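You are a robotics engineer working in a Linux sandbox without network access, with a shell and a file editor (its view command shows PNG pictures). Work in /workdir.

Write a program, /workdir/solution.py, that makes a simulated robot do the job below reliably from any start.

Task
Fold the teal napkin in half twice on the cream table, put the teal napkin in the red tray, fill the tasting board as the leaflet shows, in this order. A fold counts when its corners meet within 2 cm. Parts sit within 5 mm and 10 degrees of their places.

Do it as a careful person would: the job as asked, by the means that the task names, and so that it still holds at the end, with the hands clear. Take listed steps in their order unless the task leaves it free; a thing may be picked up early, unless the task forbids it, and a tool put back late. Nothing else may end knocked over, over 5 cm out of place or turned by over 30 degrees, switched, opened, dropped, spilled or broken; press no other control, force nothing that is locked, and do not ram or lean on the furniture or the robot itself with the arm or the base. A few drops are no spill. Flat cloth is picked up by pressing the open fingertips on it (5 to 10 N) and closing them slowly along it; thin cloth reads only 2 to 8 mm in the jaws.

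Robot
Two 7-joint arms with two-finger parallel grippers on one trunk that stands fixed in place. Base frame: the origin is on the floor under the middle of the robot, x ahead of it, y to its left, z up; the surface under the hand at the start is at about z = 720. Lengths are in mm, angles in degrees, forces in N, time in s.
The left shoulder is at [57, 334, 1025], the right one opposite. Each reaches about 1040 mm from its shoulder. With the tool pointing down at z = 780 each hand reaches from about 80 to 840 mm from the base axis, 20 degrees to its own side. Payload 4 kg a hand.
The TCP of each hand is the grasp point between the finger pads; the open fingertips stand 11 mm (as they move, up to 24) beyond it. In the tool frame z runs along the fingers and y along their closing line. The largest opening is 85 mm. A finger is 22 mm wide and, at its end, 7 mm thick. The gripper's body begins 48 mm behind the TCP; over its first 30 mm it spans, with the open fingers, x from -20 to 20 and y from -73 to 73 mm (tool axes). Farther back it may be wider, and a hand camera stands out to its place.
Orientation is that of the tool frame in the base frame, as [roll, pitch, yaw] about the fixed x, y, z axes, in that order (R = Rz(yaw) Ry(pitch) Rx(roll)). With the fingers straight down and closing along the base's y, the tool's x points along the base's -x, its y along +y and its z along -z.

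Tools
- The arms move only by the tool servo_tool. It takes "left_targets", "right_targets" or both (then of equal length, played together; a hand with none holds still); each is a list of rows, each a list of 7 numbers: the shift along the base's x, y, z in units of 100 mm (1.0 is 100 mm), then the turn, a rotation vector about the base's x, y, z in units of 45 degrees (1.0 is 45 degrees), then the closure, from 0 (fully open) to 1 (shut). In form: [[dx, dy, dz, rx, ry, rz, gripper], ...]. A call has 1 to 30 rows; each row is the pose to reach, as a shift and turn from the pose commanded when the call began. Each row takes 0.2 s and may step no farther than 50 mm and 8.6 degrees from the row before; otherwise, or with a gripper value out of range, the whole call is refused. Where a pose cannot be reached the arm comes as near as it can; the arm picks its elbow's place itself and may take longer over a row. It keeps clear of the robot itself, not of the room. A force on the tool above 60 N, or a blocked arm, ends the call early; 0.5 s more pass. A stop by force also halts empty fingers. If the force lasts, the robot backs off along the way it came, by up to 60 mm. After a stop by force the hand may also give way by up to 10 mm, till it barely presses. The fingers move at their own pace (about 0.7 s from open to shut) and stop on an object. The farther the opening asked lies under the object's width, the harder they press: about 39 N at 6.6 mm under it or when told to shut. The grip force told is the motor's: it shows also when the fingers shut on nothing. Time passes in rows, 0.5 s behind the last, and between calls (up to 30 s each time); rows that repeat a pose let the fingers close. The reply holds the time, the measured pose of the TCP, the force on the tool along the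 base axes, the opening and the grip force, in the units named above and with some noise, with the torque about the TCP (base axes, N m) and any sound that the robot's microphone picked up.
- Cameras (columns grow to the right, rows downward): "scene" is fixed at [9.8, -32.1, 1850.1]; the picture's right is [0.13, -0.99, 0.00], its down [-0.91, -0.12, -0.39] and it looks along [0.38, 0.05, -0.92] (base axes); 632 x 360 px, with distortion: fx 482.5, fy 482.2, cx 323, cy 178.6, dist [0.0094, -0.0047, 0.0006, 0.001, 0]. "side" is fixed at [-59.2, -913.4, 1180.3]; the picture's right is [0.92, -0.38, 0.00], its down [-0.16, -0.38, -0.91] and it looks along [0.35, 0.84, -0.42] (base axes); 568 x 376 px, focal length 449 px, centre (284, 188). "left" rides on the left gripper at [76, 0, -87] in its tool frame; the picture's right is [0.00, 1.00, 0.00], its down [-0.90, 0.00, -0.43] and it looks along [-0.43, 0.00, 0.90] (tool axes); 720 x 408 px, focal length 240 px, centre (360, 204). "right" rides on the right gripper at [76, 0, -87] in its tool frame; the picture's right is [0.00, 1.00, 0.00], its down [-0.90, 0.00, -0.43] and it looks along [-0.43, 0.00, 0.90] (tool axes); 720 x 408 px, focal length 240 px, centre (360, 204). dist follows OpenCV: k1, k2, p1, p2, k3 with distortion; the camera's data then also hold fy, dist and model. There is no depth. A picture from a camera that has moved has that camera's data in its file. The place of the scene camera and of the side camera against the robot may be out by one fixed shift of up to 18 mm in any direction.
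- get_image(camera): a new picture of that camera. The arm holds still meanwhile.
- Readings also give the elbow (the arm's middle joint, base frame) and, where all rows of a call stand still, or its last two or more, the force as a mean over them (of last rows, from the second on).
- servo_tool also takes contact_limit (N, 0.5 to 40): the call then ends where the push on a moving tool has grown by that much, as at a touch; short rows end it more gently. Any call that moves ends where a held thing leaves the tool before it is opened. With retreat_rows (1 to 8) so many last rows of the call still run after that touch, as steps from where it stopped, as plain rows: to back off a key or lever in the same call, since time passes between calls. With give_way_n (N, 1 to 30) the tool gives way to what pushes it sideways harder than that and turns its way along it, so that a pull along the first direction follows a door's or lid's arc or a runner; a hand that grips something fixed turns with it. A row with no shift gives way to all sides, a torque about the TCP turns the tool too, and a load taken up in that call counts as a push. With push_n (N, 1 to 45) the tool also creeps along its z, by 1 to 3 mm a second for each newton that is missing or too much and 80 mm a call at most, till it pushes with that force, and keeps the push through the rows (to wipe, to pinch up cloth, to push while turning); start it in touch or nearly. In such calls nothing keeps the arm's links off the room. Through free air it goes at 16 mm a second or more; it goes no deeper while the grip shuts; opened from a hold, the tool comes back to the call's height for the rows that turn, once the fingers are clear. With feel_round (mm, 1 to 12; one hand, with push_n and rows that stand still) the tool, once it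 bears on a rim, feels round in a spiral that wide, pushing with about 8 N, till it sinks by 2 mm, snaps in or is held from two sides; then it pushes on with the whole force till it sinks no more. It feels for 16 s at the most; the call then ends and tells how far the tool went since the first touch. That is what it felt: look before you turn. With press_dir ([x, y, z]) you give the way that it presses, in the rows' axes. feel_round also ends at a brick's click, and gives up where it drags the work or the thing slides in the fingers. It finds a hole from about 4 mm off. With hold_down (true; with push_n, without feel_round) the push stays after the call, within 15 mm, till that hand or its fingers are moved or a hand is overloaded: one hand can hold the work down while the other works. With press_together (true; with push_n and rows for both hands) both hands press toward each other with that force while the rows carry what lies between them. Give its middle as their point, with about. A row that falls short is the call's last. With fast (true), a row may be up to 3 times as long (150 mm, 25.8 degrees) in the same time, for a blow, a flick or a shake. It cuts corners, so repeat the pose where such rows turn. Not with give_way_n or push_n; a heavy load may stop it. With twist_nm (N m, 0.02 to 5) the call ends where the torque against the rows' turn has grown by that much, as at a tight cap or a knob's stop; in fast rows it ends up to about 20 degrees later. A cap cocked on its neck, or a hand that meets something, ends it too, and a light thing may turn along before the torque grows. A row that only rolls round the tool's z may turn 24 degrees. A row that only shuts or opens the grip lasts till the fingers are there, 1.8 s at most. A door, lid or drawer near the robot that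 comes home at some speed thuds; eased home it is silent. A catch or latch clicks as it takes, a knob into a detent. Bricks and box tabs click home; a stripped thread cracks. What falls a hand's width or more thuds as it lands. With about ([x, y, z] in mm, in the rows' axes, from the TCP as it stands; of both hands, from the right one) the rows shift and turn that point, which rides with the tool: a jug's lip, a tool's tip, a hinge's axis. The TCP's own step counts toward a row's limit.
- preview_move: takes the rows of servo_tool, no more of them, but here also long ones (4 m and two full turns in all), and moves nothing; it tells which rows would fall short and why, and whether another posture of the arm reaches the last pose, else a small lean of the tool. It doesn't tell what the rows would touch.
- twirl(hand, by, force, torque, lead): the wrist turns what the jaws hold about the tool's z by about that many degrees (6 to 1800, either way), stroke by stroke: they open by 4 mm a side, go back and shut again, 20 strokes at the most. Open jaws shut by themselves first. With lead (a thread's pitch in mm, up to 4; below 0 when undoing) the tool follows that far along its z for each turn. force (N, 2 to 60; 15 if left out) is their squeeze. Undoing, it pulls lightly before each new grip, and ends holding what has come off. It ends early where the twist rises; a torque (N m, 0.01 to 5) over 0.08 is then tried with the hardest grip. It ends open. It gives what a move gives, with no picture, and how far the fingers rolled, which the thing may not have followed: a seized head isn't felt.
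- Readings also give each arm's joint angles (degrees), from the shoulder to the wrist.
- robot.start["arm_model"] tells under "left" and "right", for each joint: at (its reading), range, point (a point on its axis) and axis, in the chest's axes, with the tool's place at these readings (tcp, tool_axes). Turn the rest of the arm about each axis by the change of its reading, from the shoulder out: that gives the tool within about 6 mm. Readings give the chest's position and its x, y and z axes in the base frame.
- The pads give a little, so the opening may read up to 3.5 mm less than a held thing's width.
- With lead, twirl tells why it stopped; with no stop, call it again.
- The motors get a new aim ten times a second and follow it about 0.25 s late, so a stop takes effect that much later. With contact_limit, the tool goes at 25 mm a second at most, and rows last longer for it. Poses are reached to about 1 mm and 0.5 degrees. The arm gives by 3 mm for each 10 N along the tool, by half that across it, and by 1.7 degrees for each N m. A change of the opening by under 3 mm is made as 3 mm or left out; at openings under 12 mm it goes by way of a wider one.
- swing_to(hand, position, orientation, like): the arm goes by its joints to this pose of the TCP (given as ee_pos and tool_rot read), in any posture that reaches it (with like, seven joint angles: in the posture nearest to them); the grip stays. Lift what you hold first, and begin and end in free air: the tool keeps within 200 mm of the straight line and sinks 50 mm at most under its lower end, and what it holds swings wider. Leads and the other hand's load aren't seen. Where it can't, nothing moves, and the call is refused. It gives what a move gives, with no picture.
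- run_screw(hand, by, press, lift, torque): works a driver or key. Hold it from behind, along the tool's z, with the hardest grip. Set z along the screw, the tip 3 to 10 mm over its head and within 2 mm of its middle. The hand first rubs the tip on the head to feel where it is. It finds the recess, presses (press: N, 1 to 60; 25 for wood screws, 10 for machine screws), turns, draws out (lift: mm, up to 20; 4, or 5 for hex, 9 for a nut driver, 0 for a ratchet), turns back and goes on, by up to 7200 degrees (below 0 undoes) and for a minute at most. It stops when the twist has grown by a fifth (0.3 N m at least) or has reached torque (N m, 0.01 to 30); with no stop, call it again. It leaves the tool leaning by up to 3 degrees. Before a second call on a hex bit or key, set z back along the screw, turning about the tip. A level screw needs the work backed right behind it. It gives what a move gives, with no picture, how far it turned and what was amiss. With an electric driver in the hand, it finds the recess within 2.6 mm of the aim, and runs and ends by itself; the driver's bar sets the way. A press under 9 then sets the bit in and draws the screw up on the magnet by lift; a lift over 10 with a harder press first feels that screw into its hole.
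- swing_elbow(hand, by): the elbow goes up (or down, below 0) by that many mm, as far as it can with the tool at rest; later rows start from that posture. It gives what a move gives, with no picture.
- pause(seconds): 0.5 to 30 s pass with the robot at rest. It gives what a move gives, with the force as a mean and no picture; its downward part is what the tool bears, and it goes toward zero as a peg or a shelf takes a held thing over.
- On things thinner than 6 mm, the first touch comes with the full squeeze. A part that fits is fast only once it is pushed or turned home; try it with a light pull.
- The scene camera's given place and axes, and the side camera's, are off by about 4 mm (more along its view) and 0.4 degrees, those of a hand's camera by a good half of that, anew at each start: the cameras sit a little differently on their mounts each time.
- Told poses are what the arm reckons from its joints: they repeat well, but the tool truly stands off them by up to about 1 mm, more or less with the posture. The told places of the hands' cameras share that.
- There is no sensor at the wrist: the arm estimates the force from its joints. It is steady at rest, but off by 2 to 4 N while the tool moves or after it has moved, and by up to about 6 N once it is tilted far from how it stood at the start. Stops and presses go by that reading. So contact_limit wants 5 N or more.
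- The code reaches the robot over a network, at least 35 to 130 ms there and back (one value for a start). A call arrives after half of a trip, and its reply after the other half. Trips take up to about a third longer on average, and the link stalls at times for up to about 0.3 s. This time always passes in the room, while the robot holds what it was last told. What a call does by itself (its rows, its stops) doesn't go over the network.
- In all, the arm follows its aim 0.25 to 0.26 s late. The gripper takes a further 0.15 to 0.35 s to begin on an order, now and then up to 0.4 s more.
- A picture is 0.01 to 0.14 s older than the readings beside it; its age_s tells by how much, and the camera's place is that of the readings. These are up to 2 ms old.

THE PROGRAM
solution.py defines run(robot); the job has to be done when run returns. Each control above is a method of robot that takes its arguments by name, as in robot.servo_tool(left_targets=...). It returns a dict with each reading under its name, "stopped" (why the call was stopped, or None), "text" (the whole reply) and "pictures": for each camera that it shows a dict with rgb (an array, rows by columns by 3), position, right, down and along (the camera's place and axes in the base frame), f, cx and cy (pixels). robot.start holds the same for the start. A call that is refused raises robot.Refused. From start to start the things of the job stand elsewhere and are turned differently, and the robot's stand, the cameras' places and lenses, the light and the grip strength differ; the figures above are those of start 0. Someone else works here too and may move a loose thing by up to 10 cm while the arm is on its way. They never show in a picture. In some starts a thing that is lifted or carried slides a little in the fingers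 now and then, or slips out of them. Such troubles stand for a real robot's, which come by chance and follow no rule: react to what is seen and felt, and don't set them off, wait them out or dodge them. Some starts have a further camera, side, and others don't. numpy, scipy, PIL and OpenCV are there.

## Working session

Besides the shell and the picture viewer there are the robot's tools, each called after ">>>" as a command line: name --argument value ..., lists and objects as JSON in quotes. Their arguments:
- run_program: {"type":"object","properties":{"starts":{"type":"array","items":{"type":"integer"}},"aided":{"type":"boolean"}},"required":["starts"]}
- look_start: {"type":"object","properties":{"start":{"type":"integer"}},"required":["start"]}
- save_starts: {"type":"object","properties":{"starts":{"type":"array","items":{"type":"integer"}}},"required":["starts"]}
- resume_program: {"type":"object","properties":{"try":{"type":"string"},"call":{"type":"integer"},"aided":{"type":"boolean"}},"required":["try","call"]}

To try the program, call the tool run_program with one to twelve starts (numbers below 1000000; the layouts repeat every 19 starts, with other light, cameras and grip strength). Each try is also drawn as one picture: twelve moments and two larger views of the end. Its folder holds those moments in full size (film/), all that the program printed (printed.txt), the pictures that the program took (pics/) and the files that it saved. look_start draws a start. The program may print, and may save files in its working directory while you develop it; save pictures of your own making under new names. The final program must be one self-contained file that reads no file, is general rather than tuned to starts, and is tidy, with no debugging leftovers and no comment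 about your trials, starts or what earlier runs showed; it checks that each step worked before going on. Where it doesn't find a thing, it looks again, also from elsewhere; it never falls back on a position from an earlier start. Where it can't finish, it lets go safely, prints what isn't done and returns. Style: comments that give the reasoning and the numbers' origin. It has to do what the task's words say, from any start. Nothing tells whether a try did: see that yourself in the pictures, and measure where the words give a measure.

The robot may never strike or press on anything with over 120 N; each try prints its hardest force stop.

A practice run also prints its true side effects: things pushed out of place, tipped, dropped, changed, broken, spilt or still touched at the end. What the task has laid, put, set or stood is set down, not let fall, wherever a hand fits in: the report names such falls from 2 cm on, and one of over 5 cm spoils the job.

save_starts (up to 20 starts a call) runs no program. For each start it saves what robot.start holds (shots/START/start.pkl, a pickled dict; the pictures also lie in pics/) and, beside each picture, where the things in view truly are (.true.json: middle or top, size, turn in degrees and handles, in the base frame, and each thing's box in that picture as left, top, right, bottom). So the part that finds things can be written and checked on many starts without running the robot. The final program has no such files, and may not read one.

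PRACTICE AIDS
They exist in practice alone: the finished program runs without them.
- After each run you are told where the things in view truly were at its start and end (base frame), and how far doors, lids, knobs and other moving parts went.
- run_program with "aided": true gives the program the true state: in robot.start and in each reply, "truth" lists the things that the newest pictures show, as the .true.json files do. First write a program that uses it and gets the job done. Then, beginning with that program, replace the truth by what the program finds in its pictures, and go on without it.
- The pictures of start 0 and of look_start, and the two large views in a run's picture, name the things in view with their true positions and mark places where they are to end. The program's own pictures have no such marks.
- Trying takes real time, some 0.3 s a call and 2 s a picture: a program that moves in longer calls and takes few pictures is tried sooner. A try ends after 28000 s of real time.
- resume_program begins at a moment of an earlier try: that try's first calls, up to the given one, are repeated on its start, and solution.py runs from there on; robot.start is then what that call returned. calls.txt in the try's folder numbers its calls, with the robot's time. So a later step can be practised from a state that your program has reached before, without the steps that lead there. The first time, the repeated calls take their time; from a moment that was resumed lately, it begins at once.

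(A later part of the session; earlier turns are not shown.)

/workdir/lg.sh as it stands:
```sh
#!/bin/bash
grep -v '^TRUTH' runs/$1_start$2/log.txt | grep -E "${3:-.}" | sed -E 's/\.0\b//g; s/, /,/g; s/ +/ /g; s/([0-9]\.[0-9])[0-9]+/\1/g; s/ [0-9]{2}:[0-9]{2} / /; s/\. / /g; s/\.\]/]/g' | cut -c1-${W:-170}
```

>>> run_program --starts '[1919,1920,1921,1922,1923,1924,1925,1926,1927,1928,1929,1930]' --aided true

```text
start 1919: the program ran to its end; ended at 556 s after 324 calls; force stops 0; side effects: none; picture: runs/044_start1919/film.png
truly, at the start (base frame, mm): teal napkin middle [493.0, -136.0, 740.0], its own corners [[496.0, -26.0, 721.0], [550.0, -143.0, 739.0], [552.0, -195.0, 721.0], [437.0, -163.0, 721.0]], 21% lying open; cream table top [505.0, -100.0, 720.0], turned -90.0 degrees; red tray top [384.0, -403.0, 724.0], turned -84.0 degrees; vanilla taster middle [428.0, 224.0, 750.0], turned 161.0 degrees; wafer roll middle [557.0, 356.0, 762.0], turned -95.0 degrees; gelato spoon middle [547.0, 237.0, 771.0], turned -95.0 degrees; strawberry taster middle [460.0, 82.0, 750.0], turned -44.0 degrees; wafer roll middle [554.0, 317.0, 762.0], turned -95.0 degrees; gelato spoon middle [543.0, 197.0, 771.0], turned -95.0 degrees; chocolate taster middle [466.0, 393.0, 750.0], turned 99.0 degrees; wafer roll middle [550.0, 277.0, 762.0], turned -95.0 degrees; gelato spoon middle [540.0, 157.0, 771.0], turned -95.0 degrees; table number middle [536.0, 117.0, 771.0], turned -95.0 degrees; tasting leaflet middle [699.0, 310.0, 853.0], turned -90.0 degrees; garnish rack middle [547.0, 237.0, 734.0], turned -95.0 degrees; tasting board middle [330.0, 225.0, 730.0], turned -90.0 degrees
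truly, at the end (base frame, mm): teal napkin middle [493.0, -136.0, 740.0], its own corners [[496.0, -26.0, 721.0], [550.0, -143.0, 739.0], [552.0, -195.0, 721.0], [437.0, -163.0, 721.0]], 21% lying open; red tray top [382.0, -408.0, 724.0], turned -85.0 degrees; vanilla taster middle [314.0, 321.0, 756.0], turned 96.0 degrees; wafer roll middle [321.0, 161.0, 797.0], turned -87.0 degrees; gelato spoon middle [544.0, 239.0, 771.0], turned -95.0 degrees; strawberry taster middle [317.0, 241.0, 756.0], turned -41.0 degrees; wafer roll middle [317.0, 241.0, 797.0], turned -88.0 degrees; gelato spoon middle [542.0, 212.0, 783.0], turned -96.0 degrees; chocolate taster middle [320.0, 161.0, 756.0], turned 98.0 degrees; wafer roll middle [314.0, 321.0, 797.0], turned -88.0 degrees; gelato spoon middle [349.0, 289.0, 770.0], turned -97.0 degrees; table number middle [352.0, 343.0, 770.0], turned -88.0 degrees; tasting board middle [326.0, 234.0, 730.0], turned -88.0 degrees; red tray middle [382.0, -408.0, 730.0], turned -85.0 degrees; garnish rack middle [544.0, 237.0, 734.0], turned -95.0 degrees; tasting leaflet middle [699.0, 310.0, 853.0], turned -90.0 degrees
Not done: spoon in hole 2: the spoon would not go into its hole; spoon in hole 3: the spoon's end is not to be seen; spoon in hole 4: no spoon is left in the rack

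start 1920: the program ran to its end; ended at 280 s after 201 calls; force stops 0; side effects: none; picture: runs/044_start1920/film.png
truly, at the start (base frame, mm): teal napkin middle [507.0, -193.0, 739.0], its own corners [[541.0, -91.0, 721.0], [561.0, -199.0, 721.0], [555.0, -270.0, 724.0], [454.0, -186.0, 720.0]], 20% lying open; cream table top [655.0, -150.0, 720.0], turned -90.0 degrees; red tray top [736.0, -493.0, 724.0], turned -129.0 degrees; vanilla taster middle [578.0, 171.0, 750.0], turned 170.0 degrees; wafer roll middle [680.0, 295.0, 762.0], turned -90.0 degrees; gelato spoon middle [680.0, 175.0, 771.0], turned -90.0 degrees; strawberry taster middle [688.0, -39.0, 750.0], turned -178.0 degrees; wafer roll middle [680.0, 255.0, 762.0], turned -90.0 degrees; gelato spoon middle [680.0, 135.0, 771.0], turned -90.0 degrees; chocolate taster middle [565.0, -16.0, 750.0], turned -111.0 degrees; wafer roll middle [680.0, 215.0, 762.0], turned -90.0 degrees; gelato spoon middle [680.0, 95.0, 771.0], turned -90.0 degrees; table number middle [680.0, 55.0, 771.0], turned -90.0 degrees; tasting board middle [480.0, 175.0, 730.0], turned -90.0 degrees; garnish rack middle [680.0, 175.0, 734.0], turned -90.0 degrees; tasting leaflet middle [849.0, 208.0, 853.0], turned -89.0 degrees
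truly, at the end (base frame, mm): teal napkin middle [507.0, -193.0, 739.0], its own corners [[541.0, -91.0, 721.0], [561.0, -199.0, 721.0], [555.0, -270.0, 724.0], [454.0, -186.0, 720.0]], 20% lying open; cream table top [655.0, -150.0, 720.0], turned -90.0 degrees; red tray top [736.0, -493.0, 724.0], turned -129.0 degrees; vanilla taster middle [471.0, 260.0, 756.0], turned 168.0 degrees; wafer roll middle [470.0, 101.0, 797.0], turned -89.0 degrees; gelato spoon middle [509.0, 146.0, 770.0], turned -92.0 degrees; strawberry taster middle [471.0, 180.0, 756.0], turned -178.0 degrees; wafer roll middle [470.0, 180.0, 797.0], turned -90.0 degrees; gelato spoon middle [509.0, 226.0, 770.0], turned -92.0 degrees; chocolate taster middle [471.0, 100.0, 756.0], turned -106.0 degrees; wafer roll middle [471.0, 260.0, 797.0], turned -90.0 degrees; gelato spoon middle [611.0, 190.0, 764.0], turned -90.0 degrees; table number middle [509.0, 280.0, 770.0], turned -90.0 degrees; tasting board middle [479.0, 172.0, 730.0], turned -90.0 degrees
Not done: spoon in hole 4: no spoon is left in the rack

start 1921: the program ran to its end; ended at 327 s after 221 calls; force stops 0; side effects: none; picture: runs/044_start1921/film.png
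truly, at the start (base frame, mm): teal napkin middle [542.0, -59.0, 744.0], its own corners [[565.0, 52.0, 721.0], [595.0, -68.0, 721.0], [599.0, -140.0, 721.0], [452.0, -46.0, 721.0]], 22% lying open; cream table top [655.0, -50.0, 720.0], turned -90.0 degrees; red tray top [677.0, -361.0, 724.0], turned -80.0 degrees; vanilla taster middle [579.0, 274.0, 750.0], turned -81.0 degrees; wafer roll middle [697.0, 405.0, 762.0], turned -91.0 degrees; gelato spoon middle [695.0, 285.0, 771.0], turned -91.0 degrees; strawberry taster middle [594.0, 84.0, 750.0], turned -123.0 degrees; wafer roll middle [697.0, 365.0, 762.0], turned -91.0 degrees; gelato spoon middle [694.0, 245.0, 771.0], turned -91.0 degrees; chocolate taster middle [579.0, 384.0, 750.0], turned -68.0 degrees; wafer roll middle [696.0, 325.0, 762.0], turned -91.0 degrees; gelato spoon middle [693.0, 205.0, 771.0], turned -91.0 degrees; table number middle [693.0, 165.0, 771.0], turned -91.0 degrees
truly, at the end (base frame, mm): teal napkin middle [542.0, -59.0, 744.0], its own corners [[565.0, 52.0, 721.0], [595.0, -68.0, 721.0], [599.0, -140.0, 721.0], [452.0, -46.0, 721.0]], 22% lying open; cream table top [655.0, -50.0, 720.0], turned -90.0 degrees; red tray top [676.0, -359.0, 724.0], turned -79.0 degrees; vanilla taster middle [473.0, 360.0, 756.0], turned -141.0 degrees; wafer roll middle [471.0, 200.0, 797.0], turned -91.0 degrees; gelato spoon middle [507.0, 169.0, 770.0], turned -90.0 degrees; strawberry taster middle [472.0, 280.0, 756.0], turned -125.0 degrees; wafer roll middle [472.0, 280.0, 797.0], turned -91.0 degrees; gelato spoon middle [510.0, 245.0, 770.0], turned -90.0 degrees; chocolate taster middle [472.0, 200.0, 756.0], turned -70.0 degrees; wafer roll middle [473.0, 360.0,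 797.0], turned -91.0 degrees; gelato spoon middle [511.0, 325.0, 770.0], turned -91.0 degrees; table number middle [511.0, 379.0, 770.0], turned -91.0 degrees; tasting board middle [480.0, 272.0, 730.0], turned -91.0 degrees
Not done: spoon in hole 4: no spoon is left in the rack

start 1922: the program ran to its end; ended at 367 s after 234 calls; force stops 0; side effects: none; picture: runs/044_start1922/film.png
truly, at the start (base frame, mm): teal napkin middle [469.0, -175.0, 739.0], its own corners [[497.0, -67.0, 723.0], [520.0, -173.0, 721.0], [522.0, -272.0, 721.0], [367.0, -143.0, 721.0]], 25% lying open; cream table top [505.0, -100.0, 720.0], turned -90.0 degrees; red tray top [440.0, -414.0, 724.0], turned -104.0 degrees; vanilla taster middle [439.0, 100.0, 750.0], turned -82.0 degrees; wafer roll middle [549.0, 326.0, 762.0], turned -88.0 degrees; gelato spoon middle [553.0, 206.0, 771.0], turned -88.0 degrees; strawberry taster middle [582.0, -15.0, 750.0], turned -145.0 degrees; wafer roll middle [550.0, 286.0, 762.0], turned -88.0 degrees; gelato spoon middle [554.0, 166.0, 771.0], turned -88.0 degrees; chocolate taster middle [406.0, 409.0, 750.0], turned -86.0 degrees; wafer roll middle [552.0, 246.0, 762.0], turned -88.0 degrees; gelato spoon middle [556.0, 126.0, 771.0], turned -88.0 degrees; table number middle [557.0, 86.0, 771.0], turned -88.0 degrees; tasting leaflet middle [699.0, 294.0, 853.0], turned -91.0 degrees; garnish rack middle [553.0, 206.0, 734.0], turned -88.0 degrees; tasting board middle [330.0, 225.0, 730.0], turned -90.0 degrees
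truly, at the end (base frame, mm): teal napkin middle [469.0, -175.0, 739.0], its own corners [[497.0, -67.0, 723.0], [520.0, -173.0, 721.0], [522.0, -272.0, 721.0], [367.0, -143.0, 721.0]], 25% lying open; cream table top [505.0, -100.0, 720.0], turned -90.0 degrees; red tray top [441.0, -418.0, 724.0], turned -105.0 degrees; vanilla taster middle [324.0, 306.0, 756.0], turned -116.0 degrees; wafer roll middle [322.0, 146.0, 797.0], turned -90.0 degrees; gelato spoon middle [359.0, 111.0, 770.0], turned -92.0 degrees; strawberry taster middle [322.0, 226.0, 756.0], turned -143.0 degrees; wafer roll middle [322.0, 226.0, 797.0], turned -90.0 degrees; gelato spoon middle [360.0, 191.0, 770.0], turned -90.0 degrees; chocolate taster middle [321.0, 146.0, 756.0], turned -84.0 degrees; wafer roll middle [323.0, 306.0, 797.0], turned -90.0 degrees; gelato spoon middle [361.0, 272.0, 770.0], turned -91.0 degrees; table number middle [362.0, 326.0, 770.0], turned -90.0 degrees; tasting board middle [330.0, 218.0, 730.0], turned -91.0 degrees; red tray middle [441.0, -418.0, 730.0], turned -105.0 degrees; garnish rack middle [552.0, 206.0, 734.0], turned -88.0 degrees
The job is done.

start 1923: the program ran to its end; ended at 307 s after 208 calls; force stops 0; side effects: none; picture: runs/044_start1923/film.png
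truly, at the start (base frame, mm): teal napkin middle [445.0, -61.0, 741.0], its own corners [[471.0, 35.0, 724.0], [496.0, -65.0, 721.0], [480.0, -162.0, 721.0], [361.0, -45.0, 721.0]], 24% lying open; cream table top [555.0, 0.0, 720.0], turned -90.0 degrees; red tray top [434.0, -348.0, 724.0], turned -116.0 degrees; vanilla taster middle [483.0, 348.0, 750.0], turned -89.0 degrees; wafer roll middle [597.0, 360.0, 762.0], turned -88.0 degrees; gelato spoon middle [601.0, 240.0, 771.0], turned -88.0 degrees; strawberry taster middle [472.0, 147.0, 750.0], turned 139.0 degrees; wafer roll middle [598.0, 320.0, 762.0], turned -88.0 degrees; gelato spoon middle [602.0, 200.0, 771.0], turned -88.0 degrees; chocolate taster middle [569.0, 456.0, 750.0], turned -1.0 degrees; wafer roll middle [599.0, 280.0, 762.0], turned -88.0 degrees; gelato spoon middle [603.0, 160.0, 771.0], turned -88.0 degrees; table number middle [605.0, 120.0, 771.0], turned -88.0 degrees; tasting board middle [380.0, 325.0, 730.0], turned -90.0 degrees; tasting leaflet middle [749.0, 410.0, 853.0], turned -90.0 degrees; garnish rack middle [601.0, 240.0, 734.0], turned -88.0 degrees
truly, at the end (base frame, mm): teal napkin middle [445.0, -61.0, 741.0], its own corners [[471.0, 35.0, 724.0], [496.0, -65.0, 721.0], [480.0, -162.0, 721.0], [361.0, -45.0, 721.0]], 24% lying open; cream table top [555.0, 0.0, 720.0], turned -90.0 degrees; red tray top [435.0, -350.0, 724.0], turned -116.0 degrees; vanilla taster middle [372.0, 411.0, 756.0], turned -127.0 degrees; wafer roll middle [371.0, 251.0, 797.0], turned -90.0 degrees; gelato spoon middle [409.0, 217.0, 770.0], turned -90.0 degrees; strawberry taster middle [371.0, 331.0, 756.0], turned 142.0 degrees; wafer roll middle [371.0, 332.0, 797.0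], turned -93.0 degrees; gelato spoon middle [410.0, 301.0, 770.0], turned -90.0 degrees; chocolate taster middle [371.0, 251.0, 756.0], turned 2.0 degrees; wafer roll middle [371.0, 411.0, 797.0], turned -91.0 degrees; gelato spoon middle [410.0, 377.0, 770.0], turned -90.0 degrees; table number middle [410.0, 431.0, 770.0], turned -90.0 degrees; tasting board middle [379.0, 323.0, 730.0], turned -90.0 degrees; red tray middle [435.0, -350.0, 730.0], turned -116.0 degrees; garnish rack middle [600.0, 240.0, 734.0], turned -88.0 degrees
The job is done.

start 1924: the program ran to its end; ended at 317 s after 214 calls; force stops 0; side effects: none; picture: runs/044_start1924/film.png
truly, at the start (base frame, mm): teal napkin middle [542.0, -125.0, 739.0], its own corners [[556.0, -10.0, 721.0], [589.0, -93.0, 721.0], [606.0, -191.0, 728.0], [436.0, -125.0, 723.0]], 23% lying open; cream table top [555.0, -50.0, 720.0], turned -90.0 degrees; red tray top [421.0, -356.0, 724.0], turned -77.0 degrees; vanilla taster middle [495.0, 397.0, 750.0], turned 45.0 degrees; wafer roll middle [604.0, 402.0, 762.0], turned -94.0 degrees; gelato spoon middle [595.0, 282.0, 771.0], turned -94.0 degrees; strawberry taster middle [423.0, 85.0, 750.0], turned -46.0 degrees; wafer roll middle [601.0, 362.0, 762.0], turned -94.0 degrees; gelato spoon middle [593.0, 242.0, 771.0], turned -94.0 degrees; chocolate taster middle [507.0, 251.0, 750.0], turned -51.0 degrees; wafer roll middle [598.0, 322.0, 762.0], turned -94.0 degrees; gelato spoon middle [590.0, 202.0, 771.0], turned -94.0 degrees; table number middle [587.0, 162.0, 771.0], turned -94.0 degrees; tasting board middle [380.0, 275.0, 730.0], turned -90.0 degrees; garnish rack middle [595.0, 282.0, 734.0], turned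 -94.0 degrees; tasting leaflet middle [749.0, 360.0, 853.0], turned -90.0 degrees
truly, at the end (base frame, mm): teal napkin middle [542.0, -125.0, 739.0], its own corners [[556.0, -10.0, 721.0], [589.0, -93.0, 721.0], [606.0, -191.0, 728.0], [436.0, -125.0, 723.0]], 23% lying open; cream table top [555.0, -50.0, 720.0], turned -90.0 degrees; red tray top [421.0, -356.0, 724.0], turned -76.0 degrees; vanilla taster middle [373.0, 359.0, 756.0], turned 12.0 degrees; wafer roll middle [372.0, 199.0, 797.0], turned -90.0 degrees; gelato spoon middle [410.0, 164.0, 770.0], turned -90.0 degrees; strawberry taster middle [373.0, 279.0, 756.0], turned -42.0 degrees; wafer roll middle [372.0, 279.0, 797.0], turned -90.0 degrees; gelato spoon middle [411.0, 244.0, 770.0], turned -90.0 degrees; chocolate taster middle [372.0, 199.0, 756.0], turned -43.0 degrees; wafer roll middle [373.0, 359.0, 797.0], turned -87.0 degrees; gelato spoon middle [411.0, 324.0, 770.0], turned -90.0 degrees; table number middle [411.0, 378.0, 770.0], turned -91.0 degrees; tasting board middle [381.0, 271.0, 730.0], turned -90.0 degrees; red tray middle [421.0, -356.0, 730.0], turned -76.0 degrees; garnish rack middle [596.0, 282.0, 734.0], turned -94.0 degrees
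The job is done.

start 1925: the program ran to its end; ended at 298 s after 187 calls; force stops 0; side effects: none; picture: runs/044_start1925/film.png
truly, at the start (base frame, mm): teal napkin middle [512.0, -33.0, 739.0], its own corners [[510.0, 83.0, 721.0], [570.0, -5.0, 721.0], [580.0, -88.0, 737.0], [467.0, -85.0, 721.0]], 23% lying open; cream table top [555.0, 0.0, 720.0], turned -90.0 degrees; red tray top [622.0, -353.0, 724.0], turned -94.0 degrees; vanilla taster middle [476.0, 358.0, 750.0], turned 22.0 degrees; wafer roll middle [582.0, 487.0, 762.0], turned -84.0 degrees; gelato spoon middle [595.0, 368.0, 771.0], turned -84.0 degrees; strawberry taster middle [643.0, 97.0, 750.0], turned -72.0 degrees; wafer roll middle [586.0, 447.0, 762.0], turned -84.0 degrees; gelato spoon middle [599.0, 328.0, 771.0], turned -84.0 degrees; chocolate taster middle [529.0, 142.0, 750.0], turned -161.0 degrees; wafer roll middle [590.0, 408.0, 762.0], turned -84.0 degrees; gelato spoon middle [603.0, 288.0, 771.0], turned -84.0 degrees; table number middle [608.0, 248.0, 771.0], turned -84.0 degrees; garnish rack middle [595.0, 368.0, 734.0], turned -84.0 degrees; tasting board middle [380.0, 325.0, 730.0], turned -90.0 degrees; tasting leaflet middle [748.0, 409.0, 853.0], turned -90.0 degrees
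truly, at the end (base frame, mm): teal napkin middle [512.0, -33.0, 739.0], its own corners [[510.0, 83.0, 721.0], [570.0, -5.0, 721.0], [580.0, -88.0, 737.0], [467.0, -85.0, 721.0]], 23% lying open; cream table top [555.0, 0.0, 720.0], turned -90.0 degrees; red tray top [622.0, -353.0, 724.0], turned -94.0 degrees; vanilla taster middle [375.0, 409.0, 756.0], turned 63.0 degrees; wafer roll middle [374.0, 249.0, 797.0], turned -90.0 degrees; gelato spoon middle [411.0, 218.0, 770.0], turned -90.0 degrees; strawberry taster middle [375.0, 328.0, 756.0], turned -101.0 degrees; wafer roll middle [374.0, 329.0, 797.0], turned -91.0 degrees; gelato spoon middle [413.0, 294.0, 770.0], turned -90.0 degrees; chocolate taster middle [374.0, 249.0, 756.0], turned -165.0 degrees; wafer roll middle [375.0, 409.0, 797.0], turned -90.0 degrees; gelato spoon middle [413.0, 374.0, 770.0], turned -90.0 degrees; table number middle [413.0, 429.0, 770.0], turned -90.0 degrees; tasting board middle [383.0, 321.0, 730.0], turned -90.0 degrees; garnish rack middle [594.0, 368.0, 734.0], turned -84.0 degrees; red tray middle [622.0, -353.0, 730.0], turned -94.0 degrees
The job is done.

start 1926: the program ran to its end; ended at 488 s after 288 calls; force stops 0; side effects: none; picture: runs/044_start1926/film.png
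truly, at the start (base frame, mm): teal napkin middle [458.0, -115.0, 739.0], its own corners [[509.0, -18.0, 721.0], [508.0, -132.0, 721.0], [484.0, -206.0, 722.0], [391.0, -106.0, 721.0]], 20% lying open; cream table top [555.0, -50.0, 720.0], turned -90.0 degrees; red tray top [553.0, -381.0, 724.0], turned -125.0 degrees; vanilla taster middle [553.0, 89.0, 750.0], turned -26.0 degrees; wafer roll middle [587.0, 403.0, 762.0], turned -92.0 degrees; gelato spoon middle [583.0, 283.0, 771.0], turned -92.0 degrees; strawberry taster middle [484.0, 229.0, 750.0], turned 124.0 degrees; wafer roll middle [586.0, 363.0, 762.0], turned -92.0 degrees; gelato spoon middle [582.0, 243.0, 771.0], turned -92.0 degrees; chocolate taster middle [479.0, 314.0, 750.0], turned 39.0 degrees; wafer roll middle [584.0, 323.0, 762.0], turned -92.0 degrees; gelato spoon middle [580.0, 203.0, 771.0], turned -92.0 degrees; table number middle [579.0, 163.0, 771.0], turned -92.0 degrees; tasting leaflet middle [729.0, 333.0, 853.0], turned -89.0 degrees; garnish rack middle [583.0, 283.0, 734.0], turned -92.0 degrees; tasting board middle [380.0, 275.0, 730.0], turned -90.0 degrees
truly, at the end (base frame, mm): teal napkin middle [458.0, -115.0, 739.0], its own corners [[509.0, -18.0, 721.0], [508.0, -132.0, 721.0], [484.0, -206.0, 722.0], [391.0, -106.0, 721.0]], 20% lying open; cream table top [555.0, -50.0, 720.0], turned -90.0 degrees; red tray top [559.0, -383.0, 724.0], turned -125.0 degrees; vanilla taster middle [372.0, 362.0, 756.0], turned -64.0 degrees; wafer roll middle [371.0, 201.0, 797.0], turned -88.0 degrees; gelato spoon middle [410.0, 198.0, 743.0], turned 163.0 degrees; strawberry taster middle [372.0, 282.0, 756.0], turned 129.0 degrees; wafer roll middle [372.0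, 281.0, 797.0], turned -87.0 degrees; gelato spoon middle [411.0, 251.0, 770.0], turned -75.0 degrees; chocolate taster middle [372.0, 201.0, 756.0], turned 39.0 degrees; wafer roll middle [373.0, 362.0, 797.0], turned -90.0 degrees; gelato spoon middle [410.0, 327.0, 770.0], turned -90.0 degrees; table number middle [411.0, 382.0, 770.0], turned -90.0 degrees; tasting board middle [380.0, 273.0, 730.0], turned -90.0 degrees; garnish rack middle [585.0, 283.0, 734.0], turned -92.0 degrees; red tray middle [559.0, -383.0, 730.0], turned -125.0 degrees
Not done: spoon in hole 4: no spoon is left in the rack

start 1927: the program ran to its end; ended at 374 s after 249 calls; force stops 0; side effects: none; picture: runs/044_start1927/film.png
truly, at the start (base frame, mm): teal napkin middle [394.0, -148.0, 742.0], its own corners [[457.0, -63.0, 721.0], [450.0, -171.0, 724.0], [417.0, -238.0, 721.0], [328.0, -117.0, 721.0]], 23% lying open; cream table top [505.0, -100.0, 720.0], turned -90.0 degrees; red tray top [481.0, -381.0, 724.0], turned -81.0 degrees; vanilla taster middle [403.0, 419.0, 750.0], turned -80.0 degrees; wafer roll middle [536.0, 368.0, 762.0], turned -92.0 degrees; gelato spoon middle [533.0, 248.0, 771.0], turned -92.0 degrees; strawberry taster middle [500.0, 51.0, 750.0], turned -150.0 degrees; wafer roll middle [535.0, 328.0, 762.0], turned -92.0 degrees; gelato spoon middle [531.0, 208.0, 771.0], turned -92.0 degrees; chocolate taster middle [425.0, 99.0, 750.0], turned 90.0 degrees; wafer roll middle [534.0, 288.0, 762.0], turned -92.0 degrees; gelato spoon middle [530.0, 168.0, 771.0], turned -92.0 degrees; table number middle [529.0, 128.0, 771.0], turned -92.0 degrees; tasting leaflet middle [683.0, 290.0, 853.0], turned -89.0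 degrees; garnish rack middle [533.0, 248.0, 734.0], turned -92.0 degrees; tasting board middle [330.0, 225.0, 730.0], turned -90.0 degrees
truly, at the end (base frame, mm): teal napkin middle [394.0, -148.0, 742.0], its own corners [[457.0, -63.0, 721.0], [450.0, -171.0, 724.0], [417.0, -238.0, 721.0], [328.0, -117.0, 721.0]], 23% lying open; cream table top [505.0, -100.0, 720.0], turned -90.0 degrees; red tray top [485.0, -380.0, 724.0], turned -81.0 degrees; vanilla taster middle [317.0, 312.0, 756.0], turned -121.0 degrees; wafer roll middle [310.0, 152.0, 797.0], turned -90.0 degrees; gelato spoon middle [403.0, 176.0, 733.0], turned -85.0 degrees; strawberry taster middle [313.0, 232.0, 756.0], turned -152.0 degrees; wafer roll middle [314.0, 232.0, 797.0], turned -92.0 degrees; gelato spoon middle [345.0, 196.0, 770.0], turned -104.0 degrees; chocolate taster middle [310.0, 152.0, 756.0], turned 82.0 degrees; wafer roll middle [316.0, 311.0, 797.0], turned -92.0 degrees; gelato spoon middle [353.0, 280.0, 770.0], turned -92.0 degrees; table number middle [355.0, 329.0, 770.0], turned -92.0 degrees; tasting board middle [321.0, 223.0, 730.0], turned -92.0 degrees; red tray middle [485.0, -380.0, 730.0], turned -81.0 degrees; garnish rack middle [533.0, 248.0, 734.0], turned -92.0 degrees
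Not done: spoon in hole 3: no spoon is left in the rack; spoon in hole 4: no spoon is left in the rack

start 1928: the program ran to its end; ended at 308 s after 200 calls; force stops 0; side effects: none; picture: runs/044_start1928/film.png
truly, at the start (base frame, mm): teal napkin middle [564.0, -63.0, 738.0], its own corners [[582.0, 51.0, 721.0], [622.0, -64.0, 721.0], [626.0, -126.0, 726.0], [488.0, -85.0, 721.0]], 24% lying open; cream table top [655.0, 0.0, 720.0], turned -90.0 degrees; red tray top [573.0, -335.0, 724.0], turned -121.0 degrees; vanilla taster middle [674.0, 479.0, 750.0], turned 95.0 degrees; wafer roll middle [686.0, 402.0, 762.0], turned -85.0 degrees; gelato spoon middle [696.0, 283.0, 771.0], turned -85.0 degrees; strawberry taster middle [552.0, 82.0, 750.0], turned -87.0 degrees; wafer roll middle [689.0, 362.0, 762.0], turned -85.0 degrees; gelato spoon middle [699.0, 243.0, 771.0], turned -85.0 degrees; chocolate taster middle [575.0, 420.0, 750.0], turned -98.0 degrees; wafer roll middle [693.0, 323.0, 762.0], turned -85.0 degrees; gelato spoon middle [702.0, 203.0, 771.0], turned -85.0 degrees; table number middle [706.0, 163.0, 771.0], turned -85.0 degrees; tasting board middle [480.0, 325.0, 730.0], turned -90.0 degrees; garnish rack middle [696.0, 283.0, 734.0], turned -85.0 degrees; tasting leaflet middle [849.0, 410.0, 853.0], turned -90.0 degrees
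truly, at the end (base frame, mm): teal napkin middle [564.0, -63.0, 738.0], its own corners [[582.0, 51.0, 721.0], [622.0, -64.0, 721.0], [626.0, -126.0, 726.0], [488.0, -85.0, 721.0]], 24% lying open; cream table top [655.0, 0.0, 720.0], turned -90.0 degrees; red tray top [574.0, -335.0, 724.0], turned -121.0 degrees; vanilla taster middle [472.0, 410.0, 756.0], turned 91.0 degrees; wafer roll middle [472.0, 250.0, 797.0], turned -92.0 degrees; gelato spoon middle [510.0, 215.0, 770.0], turned -90.0 degrees; strawberry taster middle [472.0, 330.0, 756.0], turned -90.0 degrees; gelato spoon middle [509.0, 299.0, 770.0], turned -90.0 degrees; chocolate taster middle [472.0, 250.0, 756.0], turned -98.0 degrees; wafer roll middle [472.0, 410.0, 797.0], turned -92.0 degrees; gelato spoon middle [511.0, 375.0, 770.0], turned -90.0 degrees; table number middle [510.0, 430.0, 770.0], turned -90.0 degrees; tasting board middle [480.0, 322.0, 730.0], turned -90.0 degrees; red tray middle [574.0, -335.0, 730.0], turned -121.0 degrees
The job is done.

start 1929: the program ran to its end; ended at 442 s after 279 calls; force stops 0; side effects: none; picture: runs/044_start1929/film.png
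truly, at the start (base frame, mm): teal napkin middle [588.0, -138.0, 740.0], its own corners [[598.0, -18.0, 721.0], [652.0, -113.0, 721.0], [630.0, -250.0, 741.0], [494.0, -143.0, 721.0]], 24% lying open; cream table top [655.0, -50.0, 720.0], turned -90.0 degrees; red tray top [741.0, -284.0, 724.0], turned -93.0 degrees; vanilla taster middle [618.0, 370.0, 750.0], turned -86.0 degrees; wafer roll middle [659.0, 298.0, 762.0], turned -85.0 degrees; gelato spoon middle [669.0, 179.0, 771.0], turned -85.0 degrees; strawberry taster middle [494.0, 73.0, 750.0], turned -112.0 degrees; wafer roll middle [662.0, 259.0, 762.0], turned -85.0 degrees; gelato spoon middle [672.0, 139.0, 771.0], turned -85.0 degrees; chocolate taster middle [573.0, 85.0, 750.0], turned 101.0 degrees; wafer roll middle [666.0, 219.0, 762.0], turned -85.0 degrees; gelato spoon middle [676.0, 99.0, 771.0], turned -85.0 degrees; table number middle [679.0, 59.0, 771.0], turned -85.0 degrees; tasting board middle [480.0, 275.0, 730.0], turned -90.0 degrees; garnish rack middle [669.0, 179.0, 734.0], turned -85.0 degrees; red tray middle [741.0, -284.0, 730.0], turned -93.0 degrees
truly, at the end (base frame, mm): teal napkin middle [588.0, -138.0, 739.0], its own corners [[598.0, -18.0, 721.0], [652.0, -113.0, 721.0], [637.0, -246.0, 720.0], [494.0, -143.0, 721.0]], 25% lying open; cream table top [655.0, -50.0, 720.0], turned -90.0 degrees; red tray top [743.0, -285.0, 724.0], turned -93.0 degrees; vanilla taster middle [451.0, 376.0, 756.0], turned -110.0 degrees; wafer roll middle [467.0, 217.0, 797.0], turned -84.0 degrees; gelato spoon middle [668.0, 179.0, 771.0], turned -85.0 degrees; strawberry taster middle [459.0, 296.0, 756.0], turned -102.0 degrees; wafer roll middle [459.0, 297.0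, 797.0], turned -85.0 degrees; gelato spoon middle [550.0, 315.0, 723.0], turned -146.0 degrees; chocolate taster middle [467.0, 217.0, 756.0], turned 104.0 degrees; wafer roll middle [451.0, 376.0, 797.0], turned -83.0 degrees; gelato spoon middle [494.0, 349.0, 770.0], turned -109.0 degrees; table number middle [482.0, 400.0, 770.0], turned -84.0 degrees; tasting board middle [468.0, 289.0, 730.0], turned -84.0 degrees
Not done: spoon in hole 2: the hole for the spoon is not to be seen; spoon in hole 3: no spoon is left in the rack; spoon in hole 4: no spoon is left in the rack

start 1930: the program ran to its end; ended at 516 s after 300 calls; force stops 0; side effects: none; picture: runs/044_start1930/film.png
truly, at the start (base frame, mm): teal napkin middle [522.0, -93.0, 739.0], its own corners [[496.0, 5.0, 721.0], [572.0, -64.0, 721.0], [594.0, -140.0, 736.0], [468.0, -116.0, 721.0]], 21% lying open; cream table top [605.0, -50.0, 720.0], turned -90.0 degrees; red tray top [601.0, -329.0, 724.0], turned -79.0 degrees; vanilla taster middle [542.0, 295.0, 750.0], turned -118.0 degrees; wafer roll middle [657.0, 334.0, 762.0], turned -99.0 degrees; gelato spoon middle [637.0, 216.0, 771.0], turned -99.0 degrees; strawberry taster middle [506.0, 104.0, 750.0], turned -111.0 degrees; wafer roll middle [651.0, 295.0, 762.0], turned -99.0 degrees; gelato spoon middle [631.0, 176.0, 771.0], turned -99.0 degrees; chocolate taster middle [577.0, 471.0, 750.0], turned -80.0 degrees; wafer roll middle [644.0, 255.0, 762.0], turned -99.0 degrees; gelato spoon middle [624.0, 137.0, 771.0], turned -99.0 degrees; table number middle [618.0, 97.0, 771.0], turned -99.0 degrees; tasting board middle [430.0, 275.0, 730.0], turned -90.0 degrees; red tray middle [601.0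, -329.0, 730.0], turned -79.0 degrees; garnish rack middle [637.0, 216.0, 734.0], turned -99.0 degrees
truly, at the end (base frame, mm): teal napkin middle [522.0, -93.0, 739.0], its own corners [[496.0, 5.0, 721.0], [572.0, -64.0, 721.0], [594.0, -140.0, 736.0], [468.0, -116.0, 721.0]], 21% lying open; cream table top [605.0, -50.0, 720.0], turned -90.0 degrees; red tray top [606.0, -328.0, 724.0], turned -79.0 degrees; vanilla taster middle [421.0, 365.0, 756.0], turned -116.0 degrees; wafer roll middle [418.0, 205.0, 797.0], turned -90.0 degrees; gelato spoon middle [637.0, 216.0, 771.0], turned -99.0 degrees; strawberry taster middle [420.0, 285.0, 756.0], turned -92.0 degrees; wafer roll middle [419.0, 285.0, 797.0], turned -90.0 degrees; gelato spoon middle [455.0, 254.0, 770.0], turned -94.0 degrees; chocolate taster middle [419.0, 205.0, 756.0], turned -84.0 degrees; wafer roll middle [421.0, 365.0, 797.0], turned -90.0 degrees; gelato spoon middle [458.0, 335.0, 770.0], turned -90.0 degrees; table number middle [459.0, 384.0, 770.0], turned -91.0 degrees; tasting board middle [428.0, 277.0, 730.0], turned -90.0 degrees; red tray middle [606.0, -328.0, 730.0], turned -79.0 degrees; garnish rack middle [637.0, 216.0, 734.0], turned -99.0 degrees
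Not done: spoon in hole 3: the spoon would not go into its hole; spoon in hole 4: no spoon is left in the rack
```

```bash
cd /workdir; for s in 1919 1920 1921 1926 1927 1929 1930; do echo == $s; W=125 ./lg.sh 044 $s | sed -n '/STEP spoon in hole 2/,$p' | grep -vE "found|END|DONE|gripped|released|recover|AIM|^time|^clock" | sed -E 's/ w [0-9.]+ [0-9.]+ F/ F/; s/foot \[[^]]*\] (to mouth|true)/\1/' | head -${N:-22}; done
```

```text
== 1919
STEP spoon in hole 2 234.8
 245.5 foot [-0.4 2.4] w 4.2 true [459 239 800] tilt 0 yaw -90 F [-1 0 1]
 hole [ 0.1 -0.1 0 ] 0.4
 249.4 above to mouth [ 0.1 -0.7 6.3] true [360 276 746] tilt 0 yaw -90 F [-0 -0 -0]
 251 lowered to mouth [ 0.6 -1 -0.3] true [361 276 740] tilt 0 yaw -90 F [-0 -0 2]
 253 foot [0.1 0.4] w 4.2 true [460 236 800] tilt 0 yaw -90 F [-1 -1 0]
 hole [ 0.3 -0.1 0 ] 0.4
 258.5 above to mouth [1.2 0.6 6.4] true [361 276 746] tilt 0 yaw -90 F [-1 -1 1]
 261.2 lowered to mouth [ 0.2 0.1 -14 ] true [360 276 726] tilt 0 yaw -91 F [-2 0 1]
 stands 0.0
SETBACK the spoon does not stand in its hole
 264.6 LOST true [358 278 726] tilt 4 yaw -91 F [-0 0 -0]
 292.8 foot [-0.2 0.8] w 4.2 true [460 243 799] tilt 0 yaw -92 F [ 0 -0 1]
 hole [-1.7 0.1 0 ] 0.3
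 296.9 above to mouth [ 1.4 -0.3 7.7] true [362 274 748] tilt 0 yaw -91 F [ 0 -1 8]
 298 lowered to mouth [ 1.6 -0.4 8 ] true [362 274 748] tilt 1 yaw -91 F [ 0 -0 3]
 300 foot [0.2 3 ] w 4.3 true [460 243 807] tilt 1 yaw -92 F [-1 0 0]
 hole [-4.3 1.3 0 ] 0.3
 304.1 above to mouth [-0.6 1.6 6.3] true [356 282 725] tilt 7 yaw -94 F [-1 -0 1]
 305.4 lowered to mouth [-0.1 0.5 3.8] true [358 272 752] tilt 0 yaw -92 F [-0 -0 1]
 322.8 felt to mouth [ 0.7 0.5 -0.5] true [359 272 748] tilt 1 yaw -93 F [-1 -1 8]
left_ee_pos: [360.4,273.6,831.9]
== 1920
STEP spoon in hole 2 185.6
STOP servo_tool stopped in row 9 (left hand): the held thing left the tool; the commanded pose is now the measured one
TEXT 195.8 ['heard: thud[[334,241,1331],[65,-342,1445]]']
SETBACK stopped in row 9 (left hand): the held thing left the tool; the commanded pose is now the measured one
 195.8 LOST true [681 135 727] tilt 0 yaw -90 F [ 1 1 -1] heard: thud
SETBACK the spoon's end is not to be seen
SETBACK the spoon's end is not to be seen
 247 foot [1.7 2.2] w 6.3 true [603 196 799] tilt 0 yaw -91 F [2 1 0]
 hole [-2.7 -0.1 0 ] 0.4
 250.8 above to mouth [0 0.4 5.5] true [509 227 745] tilt 0 yaw -92 F [ 3 0 -0]
 253.6 lowered to mouth [ -0.4 0.2 -13.7] true [509 227 726] tilt 0 yaw -92 F [3 2 0]
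 stands 0.6
STEP spoon in hole 3 256.6
 266.8 foot [0.6 1.6] w 4.5 true [610 115 799] tilt 0 yaw -91 F [ 1 0 -0]
 hole [-0.9 -0.9 0 ] 0.4
 270.5 above to mouth [ 0.5 -0 6.1] true [509 146 746] tilt 0 yaw -92 F [ 0 1 -1]
 273.4 lowered to mouth [ -0.2 -0.6 -14.1] true [509 146 726] tilt 0 yaw -92 F [1 2 1]
 stands 1.0
STEP spoon in hole 4 276.7
GIVEUP spoon in hole 4: no spoon is left in the rack
== 1921
STEP spoon in hole 2 234.3
 244.6 foot [-0.6 1.8] w 3.9 true [609 288 800] tilt 1 yaw -90 F [ 2 -2 1]
 hole [0.5 0.1 0 ] 0.4
 248.2 above to mouth [-0.3 0.3 5.6] true [510 326 746] tilt 0 yaw -90 F [ 1 -2 1]
 250.8 lowered to mouth [ 0.4 -0.1 -14.1] true [511 326 726] tilt 0 yaw -90 F [ 0 -2 3]
 stands 1.0
STEP spoon in hole 3 254
 264.6 foot [-0.8 4 ] w 3.9 true [610 211 801] tilt 0 yaw -90 F [ 0 -0 0]
 hole [ 0.3 -2.1 0 ] 0.4
 268.3 above to mouth [-0.1 0.1 6 ] true [510 244 746] tilt 0 yaw -90 F [ 0 -0 1]
 271 lowered to mouth [ 0.3 0.4 -14.1] true [511 244 726] tilt 0 yaw -90 F [ 0 -1 2]
 stands 1.0
STEP spoon in hole 4 274.2
 285.1 foot [-0.4 2.4] w 3.7 true [608 129 800] tilt 0 yaw -91 F [-1 0 -0]
 hole [-0.3 -4.5 0 ] 0.4
 288.8 above to mouth [-0.4 -1.5 6.2] true [509 160 746] tilt 1 yaw -90 F [ 1 -1 -0]
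 290.5 lowered to mouth [-0.2 -0.6 -0.2] true [509 161 740] tilt 0 yaw -90 F [ 0 -0 1]
 292.5 foot [ 0.5 -0 ] w 3.8 true [610 125 800] tilt 0 yaw -90 F [ 0 -0 -0]
 hole [ 0.1 -4.5 0 ] 0.4
 296.2 above to mouth [ 0.3 -0 6 ] true [509 161 746] tilt 0 yaw -90 F [ 1 -2 1]
 297.9 lowered to mouth [ 0.2 0.1 -0 ] true [509 161 740] tilt 0 yaw -90 F [-1 -1 2]
STOP servo_tool stopped in row 3 (left hand): it sank and bears again,or is held from two sides; the commanded pose is now th
== 1926
STEP spoon in hole 2 236.8
 247.4 foot [0.2 2.6] w 4.5 true [510 290 800] tilt 0 yaw -90 F [-0 0 2]
 hole [ 0.1 -0.7 0 ] 0.4
 251.4 above to mouth [ 0.4 -0.6 6.6] true [410 326 746] tilt 0 yaw -90 F [-0 1 0]
 254.1 lowered to mouth [ -0.5 0.5 -13.9] true [410 327 726] tilt 0 yaw -90 F [-1 2 2]
 stands 1.0
STEP spoon in hole 3 257.6
 268.2 foot [0.1 2 ] w 4.1 true [511 209 799] tilt 0 yaw -90 F [0 0 2]
 hole [-0.5 -1.5 0 ] 0.4
 272.1 above to mouth [0.7 0.3 6.8] true [410 245 747] tilt 0 yaw -90 F [1 1 1]
 274.8 lowered to mouth [ 0.2 -0.1 -13.8] true [410 245 726] tilt 0 yaw -90 F [-1 2 3]
 stands 0.0
SETBACK the spoon does not stand in its hole
 278 LOST true [413 248 725] tilt 5 yaw -90 F [-0 1 -1]
 306.2 foot [-0.1 2.4] w 4.2 true [513 208 800] tilt 0 yaw -91 F [ 0 -0 0]
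 hole [-3.7 -1.5 0 ] 0.3
 310.2 above to mouth [ 2.5 -0 12.7] true [412 243 753] tilt 1 yaw -90 F [-0 2 33]
 311.4 lowered to mouth [ 4.2 -0.5 14 ] true [414 243 754] tilt 1 yaw -90 F [-0 1 7]
 313.4 foot [0.5 5.8] w 4.4 true [513 207 812] tilt 1 yaw -90 F [-1 2 -1]
 hole [-3.9 -1.3 0 ] 0.3
 317.4 above to mouth [ 0.9 -0.5 6.1] true [408 249 725] tilt 6 yaw -91 F [1 1 0]
 318.9 lowered to mouth [ 0.8 -0.3 0.1] true [408 249 725] tilt 6 yaw -91 F [0 1 3]
== 1927
STEP spoon in hole 2 231.9
 242.3 foot [-0.7 3.8] w 4 true [459 241 800] tilt 0 yaw -90 F [-2 0 -1]
 hole [-0.7 -0.5 0 ] 0.4
 246 above to mouth [0.5 0.5 6.3] true [360 276 747] tilt 1 yaw -90 F [-0 0 -2]
 248.8 lowered to mouth [ 0.3 0.4 -14.3] true [360 276 726] tilt 0 yaw -90 F [-1 1 -0]
 stands 0.7
STEP spoon in hole 3 251.9
 262.4 foot [-0.2 4 ] w 3.9 true [460 161 799] tilt 0 yaw -90 F [-1 2 -2]
 hole [ 0.1 -2.3 0 ] 0.4
 266.1 above to mouth [-0.6 -0.1 6.6] true [359 193 747] tilt 0 yaw -90 F [-2 2 0]
 267.8 lowered to mouth [-0.4 0.3 -0.2] true [360 194 740] tilt 0 yaw -90 F [-2 1 0]
 269.8 foot [ 0.3 -0.6] w 3.9 true [460 154 799] tilt 0 yaw -90 F [-1 -1 -1]
 hole [-0.3 -2.5 0 ] 0.4
 273.5 above to mouth [-0.3 0.2 5.7] true [359 194 746] tilt 0 yaw -90 F [-2 0 -1]
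 276.1 lowered to mouth [ 0.5 0.6 -14.2] true [360 194 726] tilt 0 yaw -90 F [-1 2 0]
 stands 0.0
SETBACK the spoon does not stand in its hole
 279.3 LOST true [363 196 726] tilt 5 yaw -90 F [-2 0 -1]
 306.8 foot [-0.1 3.6] w 4 true [460 165 799] tilt 0 yaw -91 F [-2 1 -1]
 hole [ 0.1 -0.5 0 ] 0.2
 310.5 above to mouth [ 0.8 -0.5 7.5] true [361 191 748] tilt 0 yaw -91 F [1 1 7]
 311.7 lowered to mouth [ 0.6 -0.7 7.7] true [361 191 748] tilt 0 yaw -91 F [-1 1 2]
== 1929
STEP spoon in hole 2 222.9
 235.5 foot [-1.3 3 ] w 4.1 true [598 310 800] tilt 0 yaw -90 F [-2 -2 1]
 hole [-0.5 -0.3 0 ] 0.4
 239.7 above to mouth [ 0.4 -0.2 5.5] true [510 326 745] tilt 0 yaw -89 F [-2 -2 1]
 242.5 lowered to mouth [ 0.7 0.5 -13.8] true [510 326 726] tilt 0 yaw -89 F [-1 -2 1]
 stands 0.0
SETBACK the spoon does not stand in its hole
 246.3 LOST true [512 331 725] tilt 6 yaw -89 F [-1 -3 1]
 273.5 foot [-1.3 2.2] w 4.1 true [590 297 800] tilt 0 yaw -90 F [-2 -2 -0]
 hole [0.5 0.1 0 ] 0.3
 277.1 above to mouth [ 1.4 -0.1 7.8] true [512 325 748] tilt 0 yaw -90 F [-0 -4 6]
 278.2 lowered to mouth [ 1 -0.3 8 ] true [512 324 748] tilt 0 yaw -90 F [-0 -2 1]
 279.9 foot [0.3 3.2] w 4.1 true [591 297 807] tilt 1 yaw -90 F [-0 -3 1]
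 hole [-1.5 1.7 0 ] 0.3
 283.3 above to mouth [ 0.7 -0.8 6.1] true [509 322 754] tilt 0 yaw -90 F [-0 -2 -0]
 285.1 lowered to mouth [ 1.2 0.3 -0.1] true [504 331 725] tilt 7 yaw -101 F [-1 -3 2]
 302.2 felt to mouth [2.8 0.6 0 ] true [511 324 748] tilt 0 yaw -90 F [-1 -3 8]
left_ee_pos: [511.2,323.1,832.1]
left_tool_rot: [-179.8,0.2,-90]
left_wrist_force: [-1.1,-2.3,9.3]
left_mean force: [-0.8,-2.9,8.1]
left_moment: [0.3,-0.1,0.2]
== 1930
STEP spoon in hole 2 229.2
 240 foot [0.2 1.6] w 3.8 true [561 288 799] tilt 0 yaw -90 F [2 2 0]
 hole [ 0.7 -0.1 0 ] 0.4
 243.7 above to mouth [-0.1 -0.3 5.8] true [461 326 746] tilt 0 yaw -90 F [ 1 1 -0]
 246.3 lowered to mouth [ 0.1 0.2 -13.7] true [462 327 726] tilt 0 yaw -90 F [-0 1 1]
 stands 0.8
STEP spoon in hole 3 249.6
 260.8 foot [0 1.2] w 3.8 true [559 208 800] tilt 0 yaw -90 F [1 2 0]
 hole [ 0.5 -1.7 0 ] 0.4
 265.1 above to mouth [-0.4 -1 5.9] true [460 243 746] tilt 0 yaw -90 F [ 0 0 -0]
 266.8 lowered to mouth [ 0.2 -0.5 -0.4] true [461 244 740] tilt 0 yaw -90 F [ 1 1 -0]
 268.8 foot [0.3 0.2] w 3.9 true [559 205 800] tilt 0 yaw -90 F [-1 0 0]
 hole [ 0.3 -1.5 0 ] 0.4
 272.6 above to mouth [-0.2 -0.3 6.5] true [460 244 746] tilt 0 yaw -90 F [-0 -0 -1]
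 274.3 lowered to mouth [ 0.3 -0.2 -0.2] true [460 244 740] tilt 0 yaw -90 F [ 0 1 -0]
STOP servo_tool stopped in row 3 (left hand): it sank and bears again,or is held from two sides; the commanded pose is now th
 280.1 felt to mouth [ -0.9 3.8 -14.3] true [459 248 726] tilt 1 yaw -90 F [0 0 6]
left_ee_pos: [458.1,250.5,809.9]
left_tool_rot: [-179.4,-0.9,-90.1]
left_wrist_force: [2,0.3,-0.3]
left_mean force: [0.4,0.4,6.0]
left_moment: [-0.0,0.3,-0.1]
```

```bash
cd /workdir && for s in $(seq 1919 1930); do echo "== $s $(W=110 ./lg.sh 044 $s 'STEP|SETB|GIVEUP|felt' | sed -E 's/stopped in //; s/\(left hand\): the held thing left.*/SLIP/; s/ foot .*//' | awk '/STEP/{st=$2" "$3" "$4" "$5; next} st!~/spoon/ || /SLIP/ {printf "[%s: %s] ", st, $0}')"; done; echo; for s in $(seq 1919 1930); do W=60 ./lg.sh 044 $s 'board there| top |stands' | sed -E 's/ (board there|top|stands) / /' | head -13 | tr '\n' '|'; echo; done
```

```text
== 1919 
== 1920 [spoon in hole 2: SETBACK row 9 SLIP] 
== 1921 
== 1922 
== 1923 
== 1924 
== 1925 [chocolate taster 122.2 :  154.7 felt] 
== 1926 
== 1927 
== 1928 
== 1929 
== 1930 

 0.6| 0.8| [-0.1 0.1 45 ]| 0.8| [-0.1 -0.5 45 ]| 0.8| [ 0.1 -0.3 45 ]| 0.9| 1.0| 0.9| 0.0|555.5 #324 END [[496,-26,721],[550,-143,739],[552,-195,721],|
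 0.6| 0.8| [ 0.5 -0.3 45 ]| 0.8| [ 0.5 0.5 45 ]| 0.7| [ 0.1 -0.3 45 ]| 1.0| 1.0| 1.0| 0.6| 1.0|279.7 #201 END [[541,-91,721],[561,-199,721],[555,-270,724],|
 0.6| 0.8| [-0.5 -0.3 45 ]| 0.8| [ 0.5 0.5 45 ]| 0.9| [ 0.1 0.3 45 ]| 1.0| 1.0| 1.0| 1.0| 1.0| 0.0|
 0.6| 0.7| [ 0.3 0.1 45 ]| 0.8| [-0.3 0.1 45 ]| 0.9| [-0.1 0.7 45 ]| 1.0| 1.0| 1.0| 0.5| 1.0| 1.0|
 0.6| 0.8| [-0.7 1.3 45 ]| 0.8| [ 0.1 0.7 45 ]| 0.9| [-0.5 0.7 45 ]| 1.0| 0.9| 1.0| 1.0| 0.3| 0.4|
 0.6| 0.8| [ 0.1 0.1 45 ]| 0.8| [-0.1 0.3 45 ]| 0.9| [ 0.5 -0.5 45 ]| 1.0| 0.9| 1.0| 1.0| 1.0| 1.0|
 0.6| 0.7| [-0.9 0.1 45 ]| 0.8| [-0.5 -0.1 45 ]| 0.8| [ 0.9 -1.1 45 ]| 1.0| 1.0| 1.0| 1.0| 1.0| 0.3|
 0.6| 0.8| [ 0.3 0.3 45 ]| 0.8| [ 0.1 0.7 45 ]| 0.9| [-0.3 0.1 45 ]| 1.0| 1.0| 1.0| 1.0| 0.0| 1.0|
 0.7| 0.7| [-0.9 0.1 45 ]| 0.8| [-0.7 0.1 45 ]| 0.9| [-0.7 0.3 45 ]| 0.9| 0.9| 0.8| 0.7| 0.0| 0.0|
 0.6| 0.8| [ 0.3 -0.1 45 ]| 0.8| [ 0.3 -0.1 45 ]| 0.8| [-0.7 0.5 45 ]| 1.0| 1.0| 1.0| 1.0| 0.2| 1.0|
 0.6| 0.8| [-1.1 0.7 45 ]| 0.8| [-0.9 0.9 45 ]| 0.9| [-0.9 0.9 45 ]| 1.0| 1.0| 1.0| 0.0| 0.0|442.3 #279 END [[598,-18,721],[652,-113,721],[637,-246,720],|
 0.6| 0.8| [-0.3 0.1 45 ]| 0.7| [-0.5 0.3 45 ]| 0.7| [-0.9 0.1 45 ]| 0.8| 1.0| 1.0| 0.8| 0.0|515.4 #300 END [[496,5,721],[572,-64,721],[594,-140,736],[46|
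```

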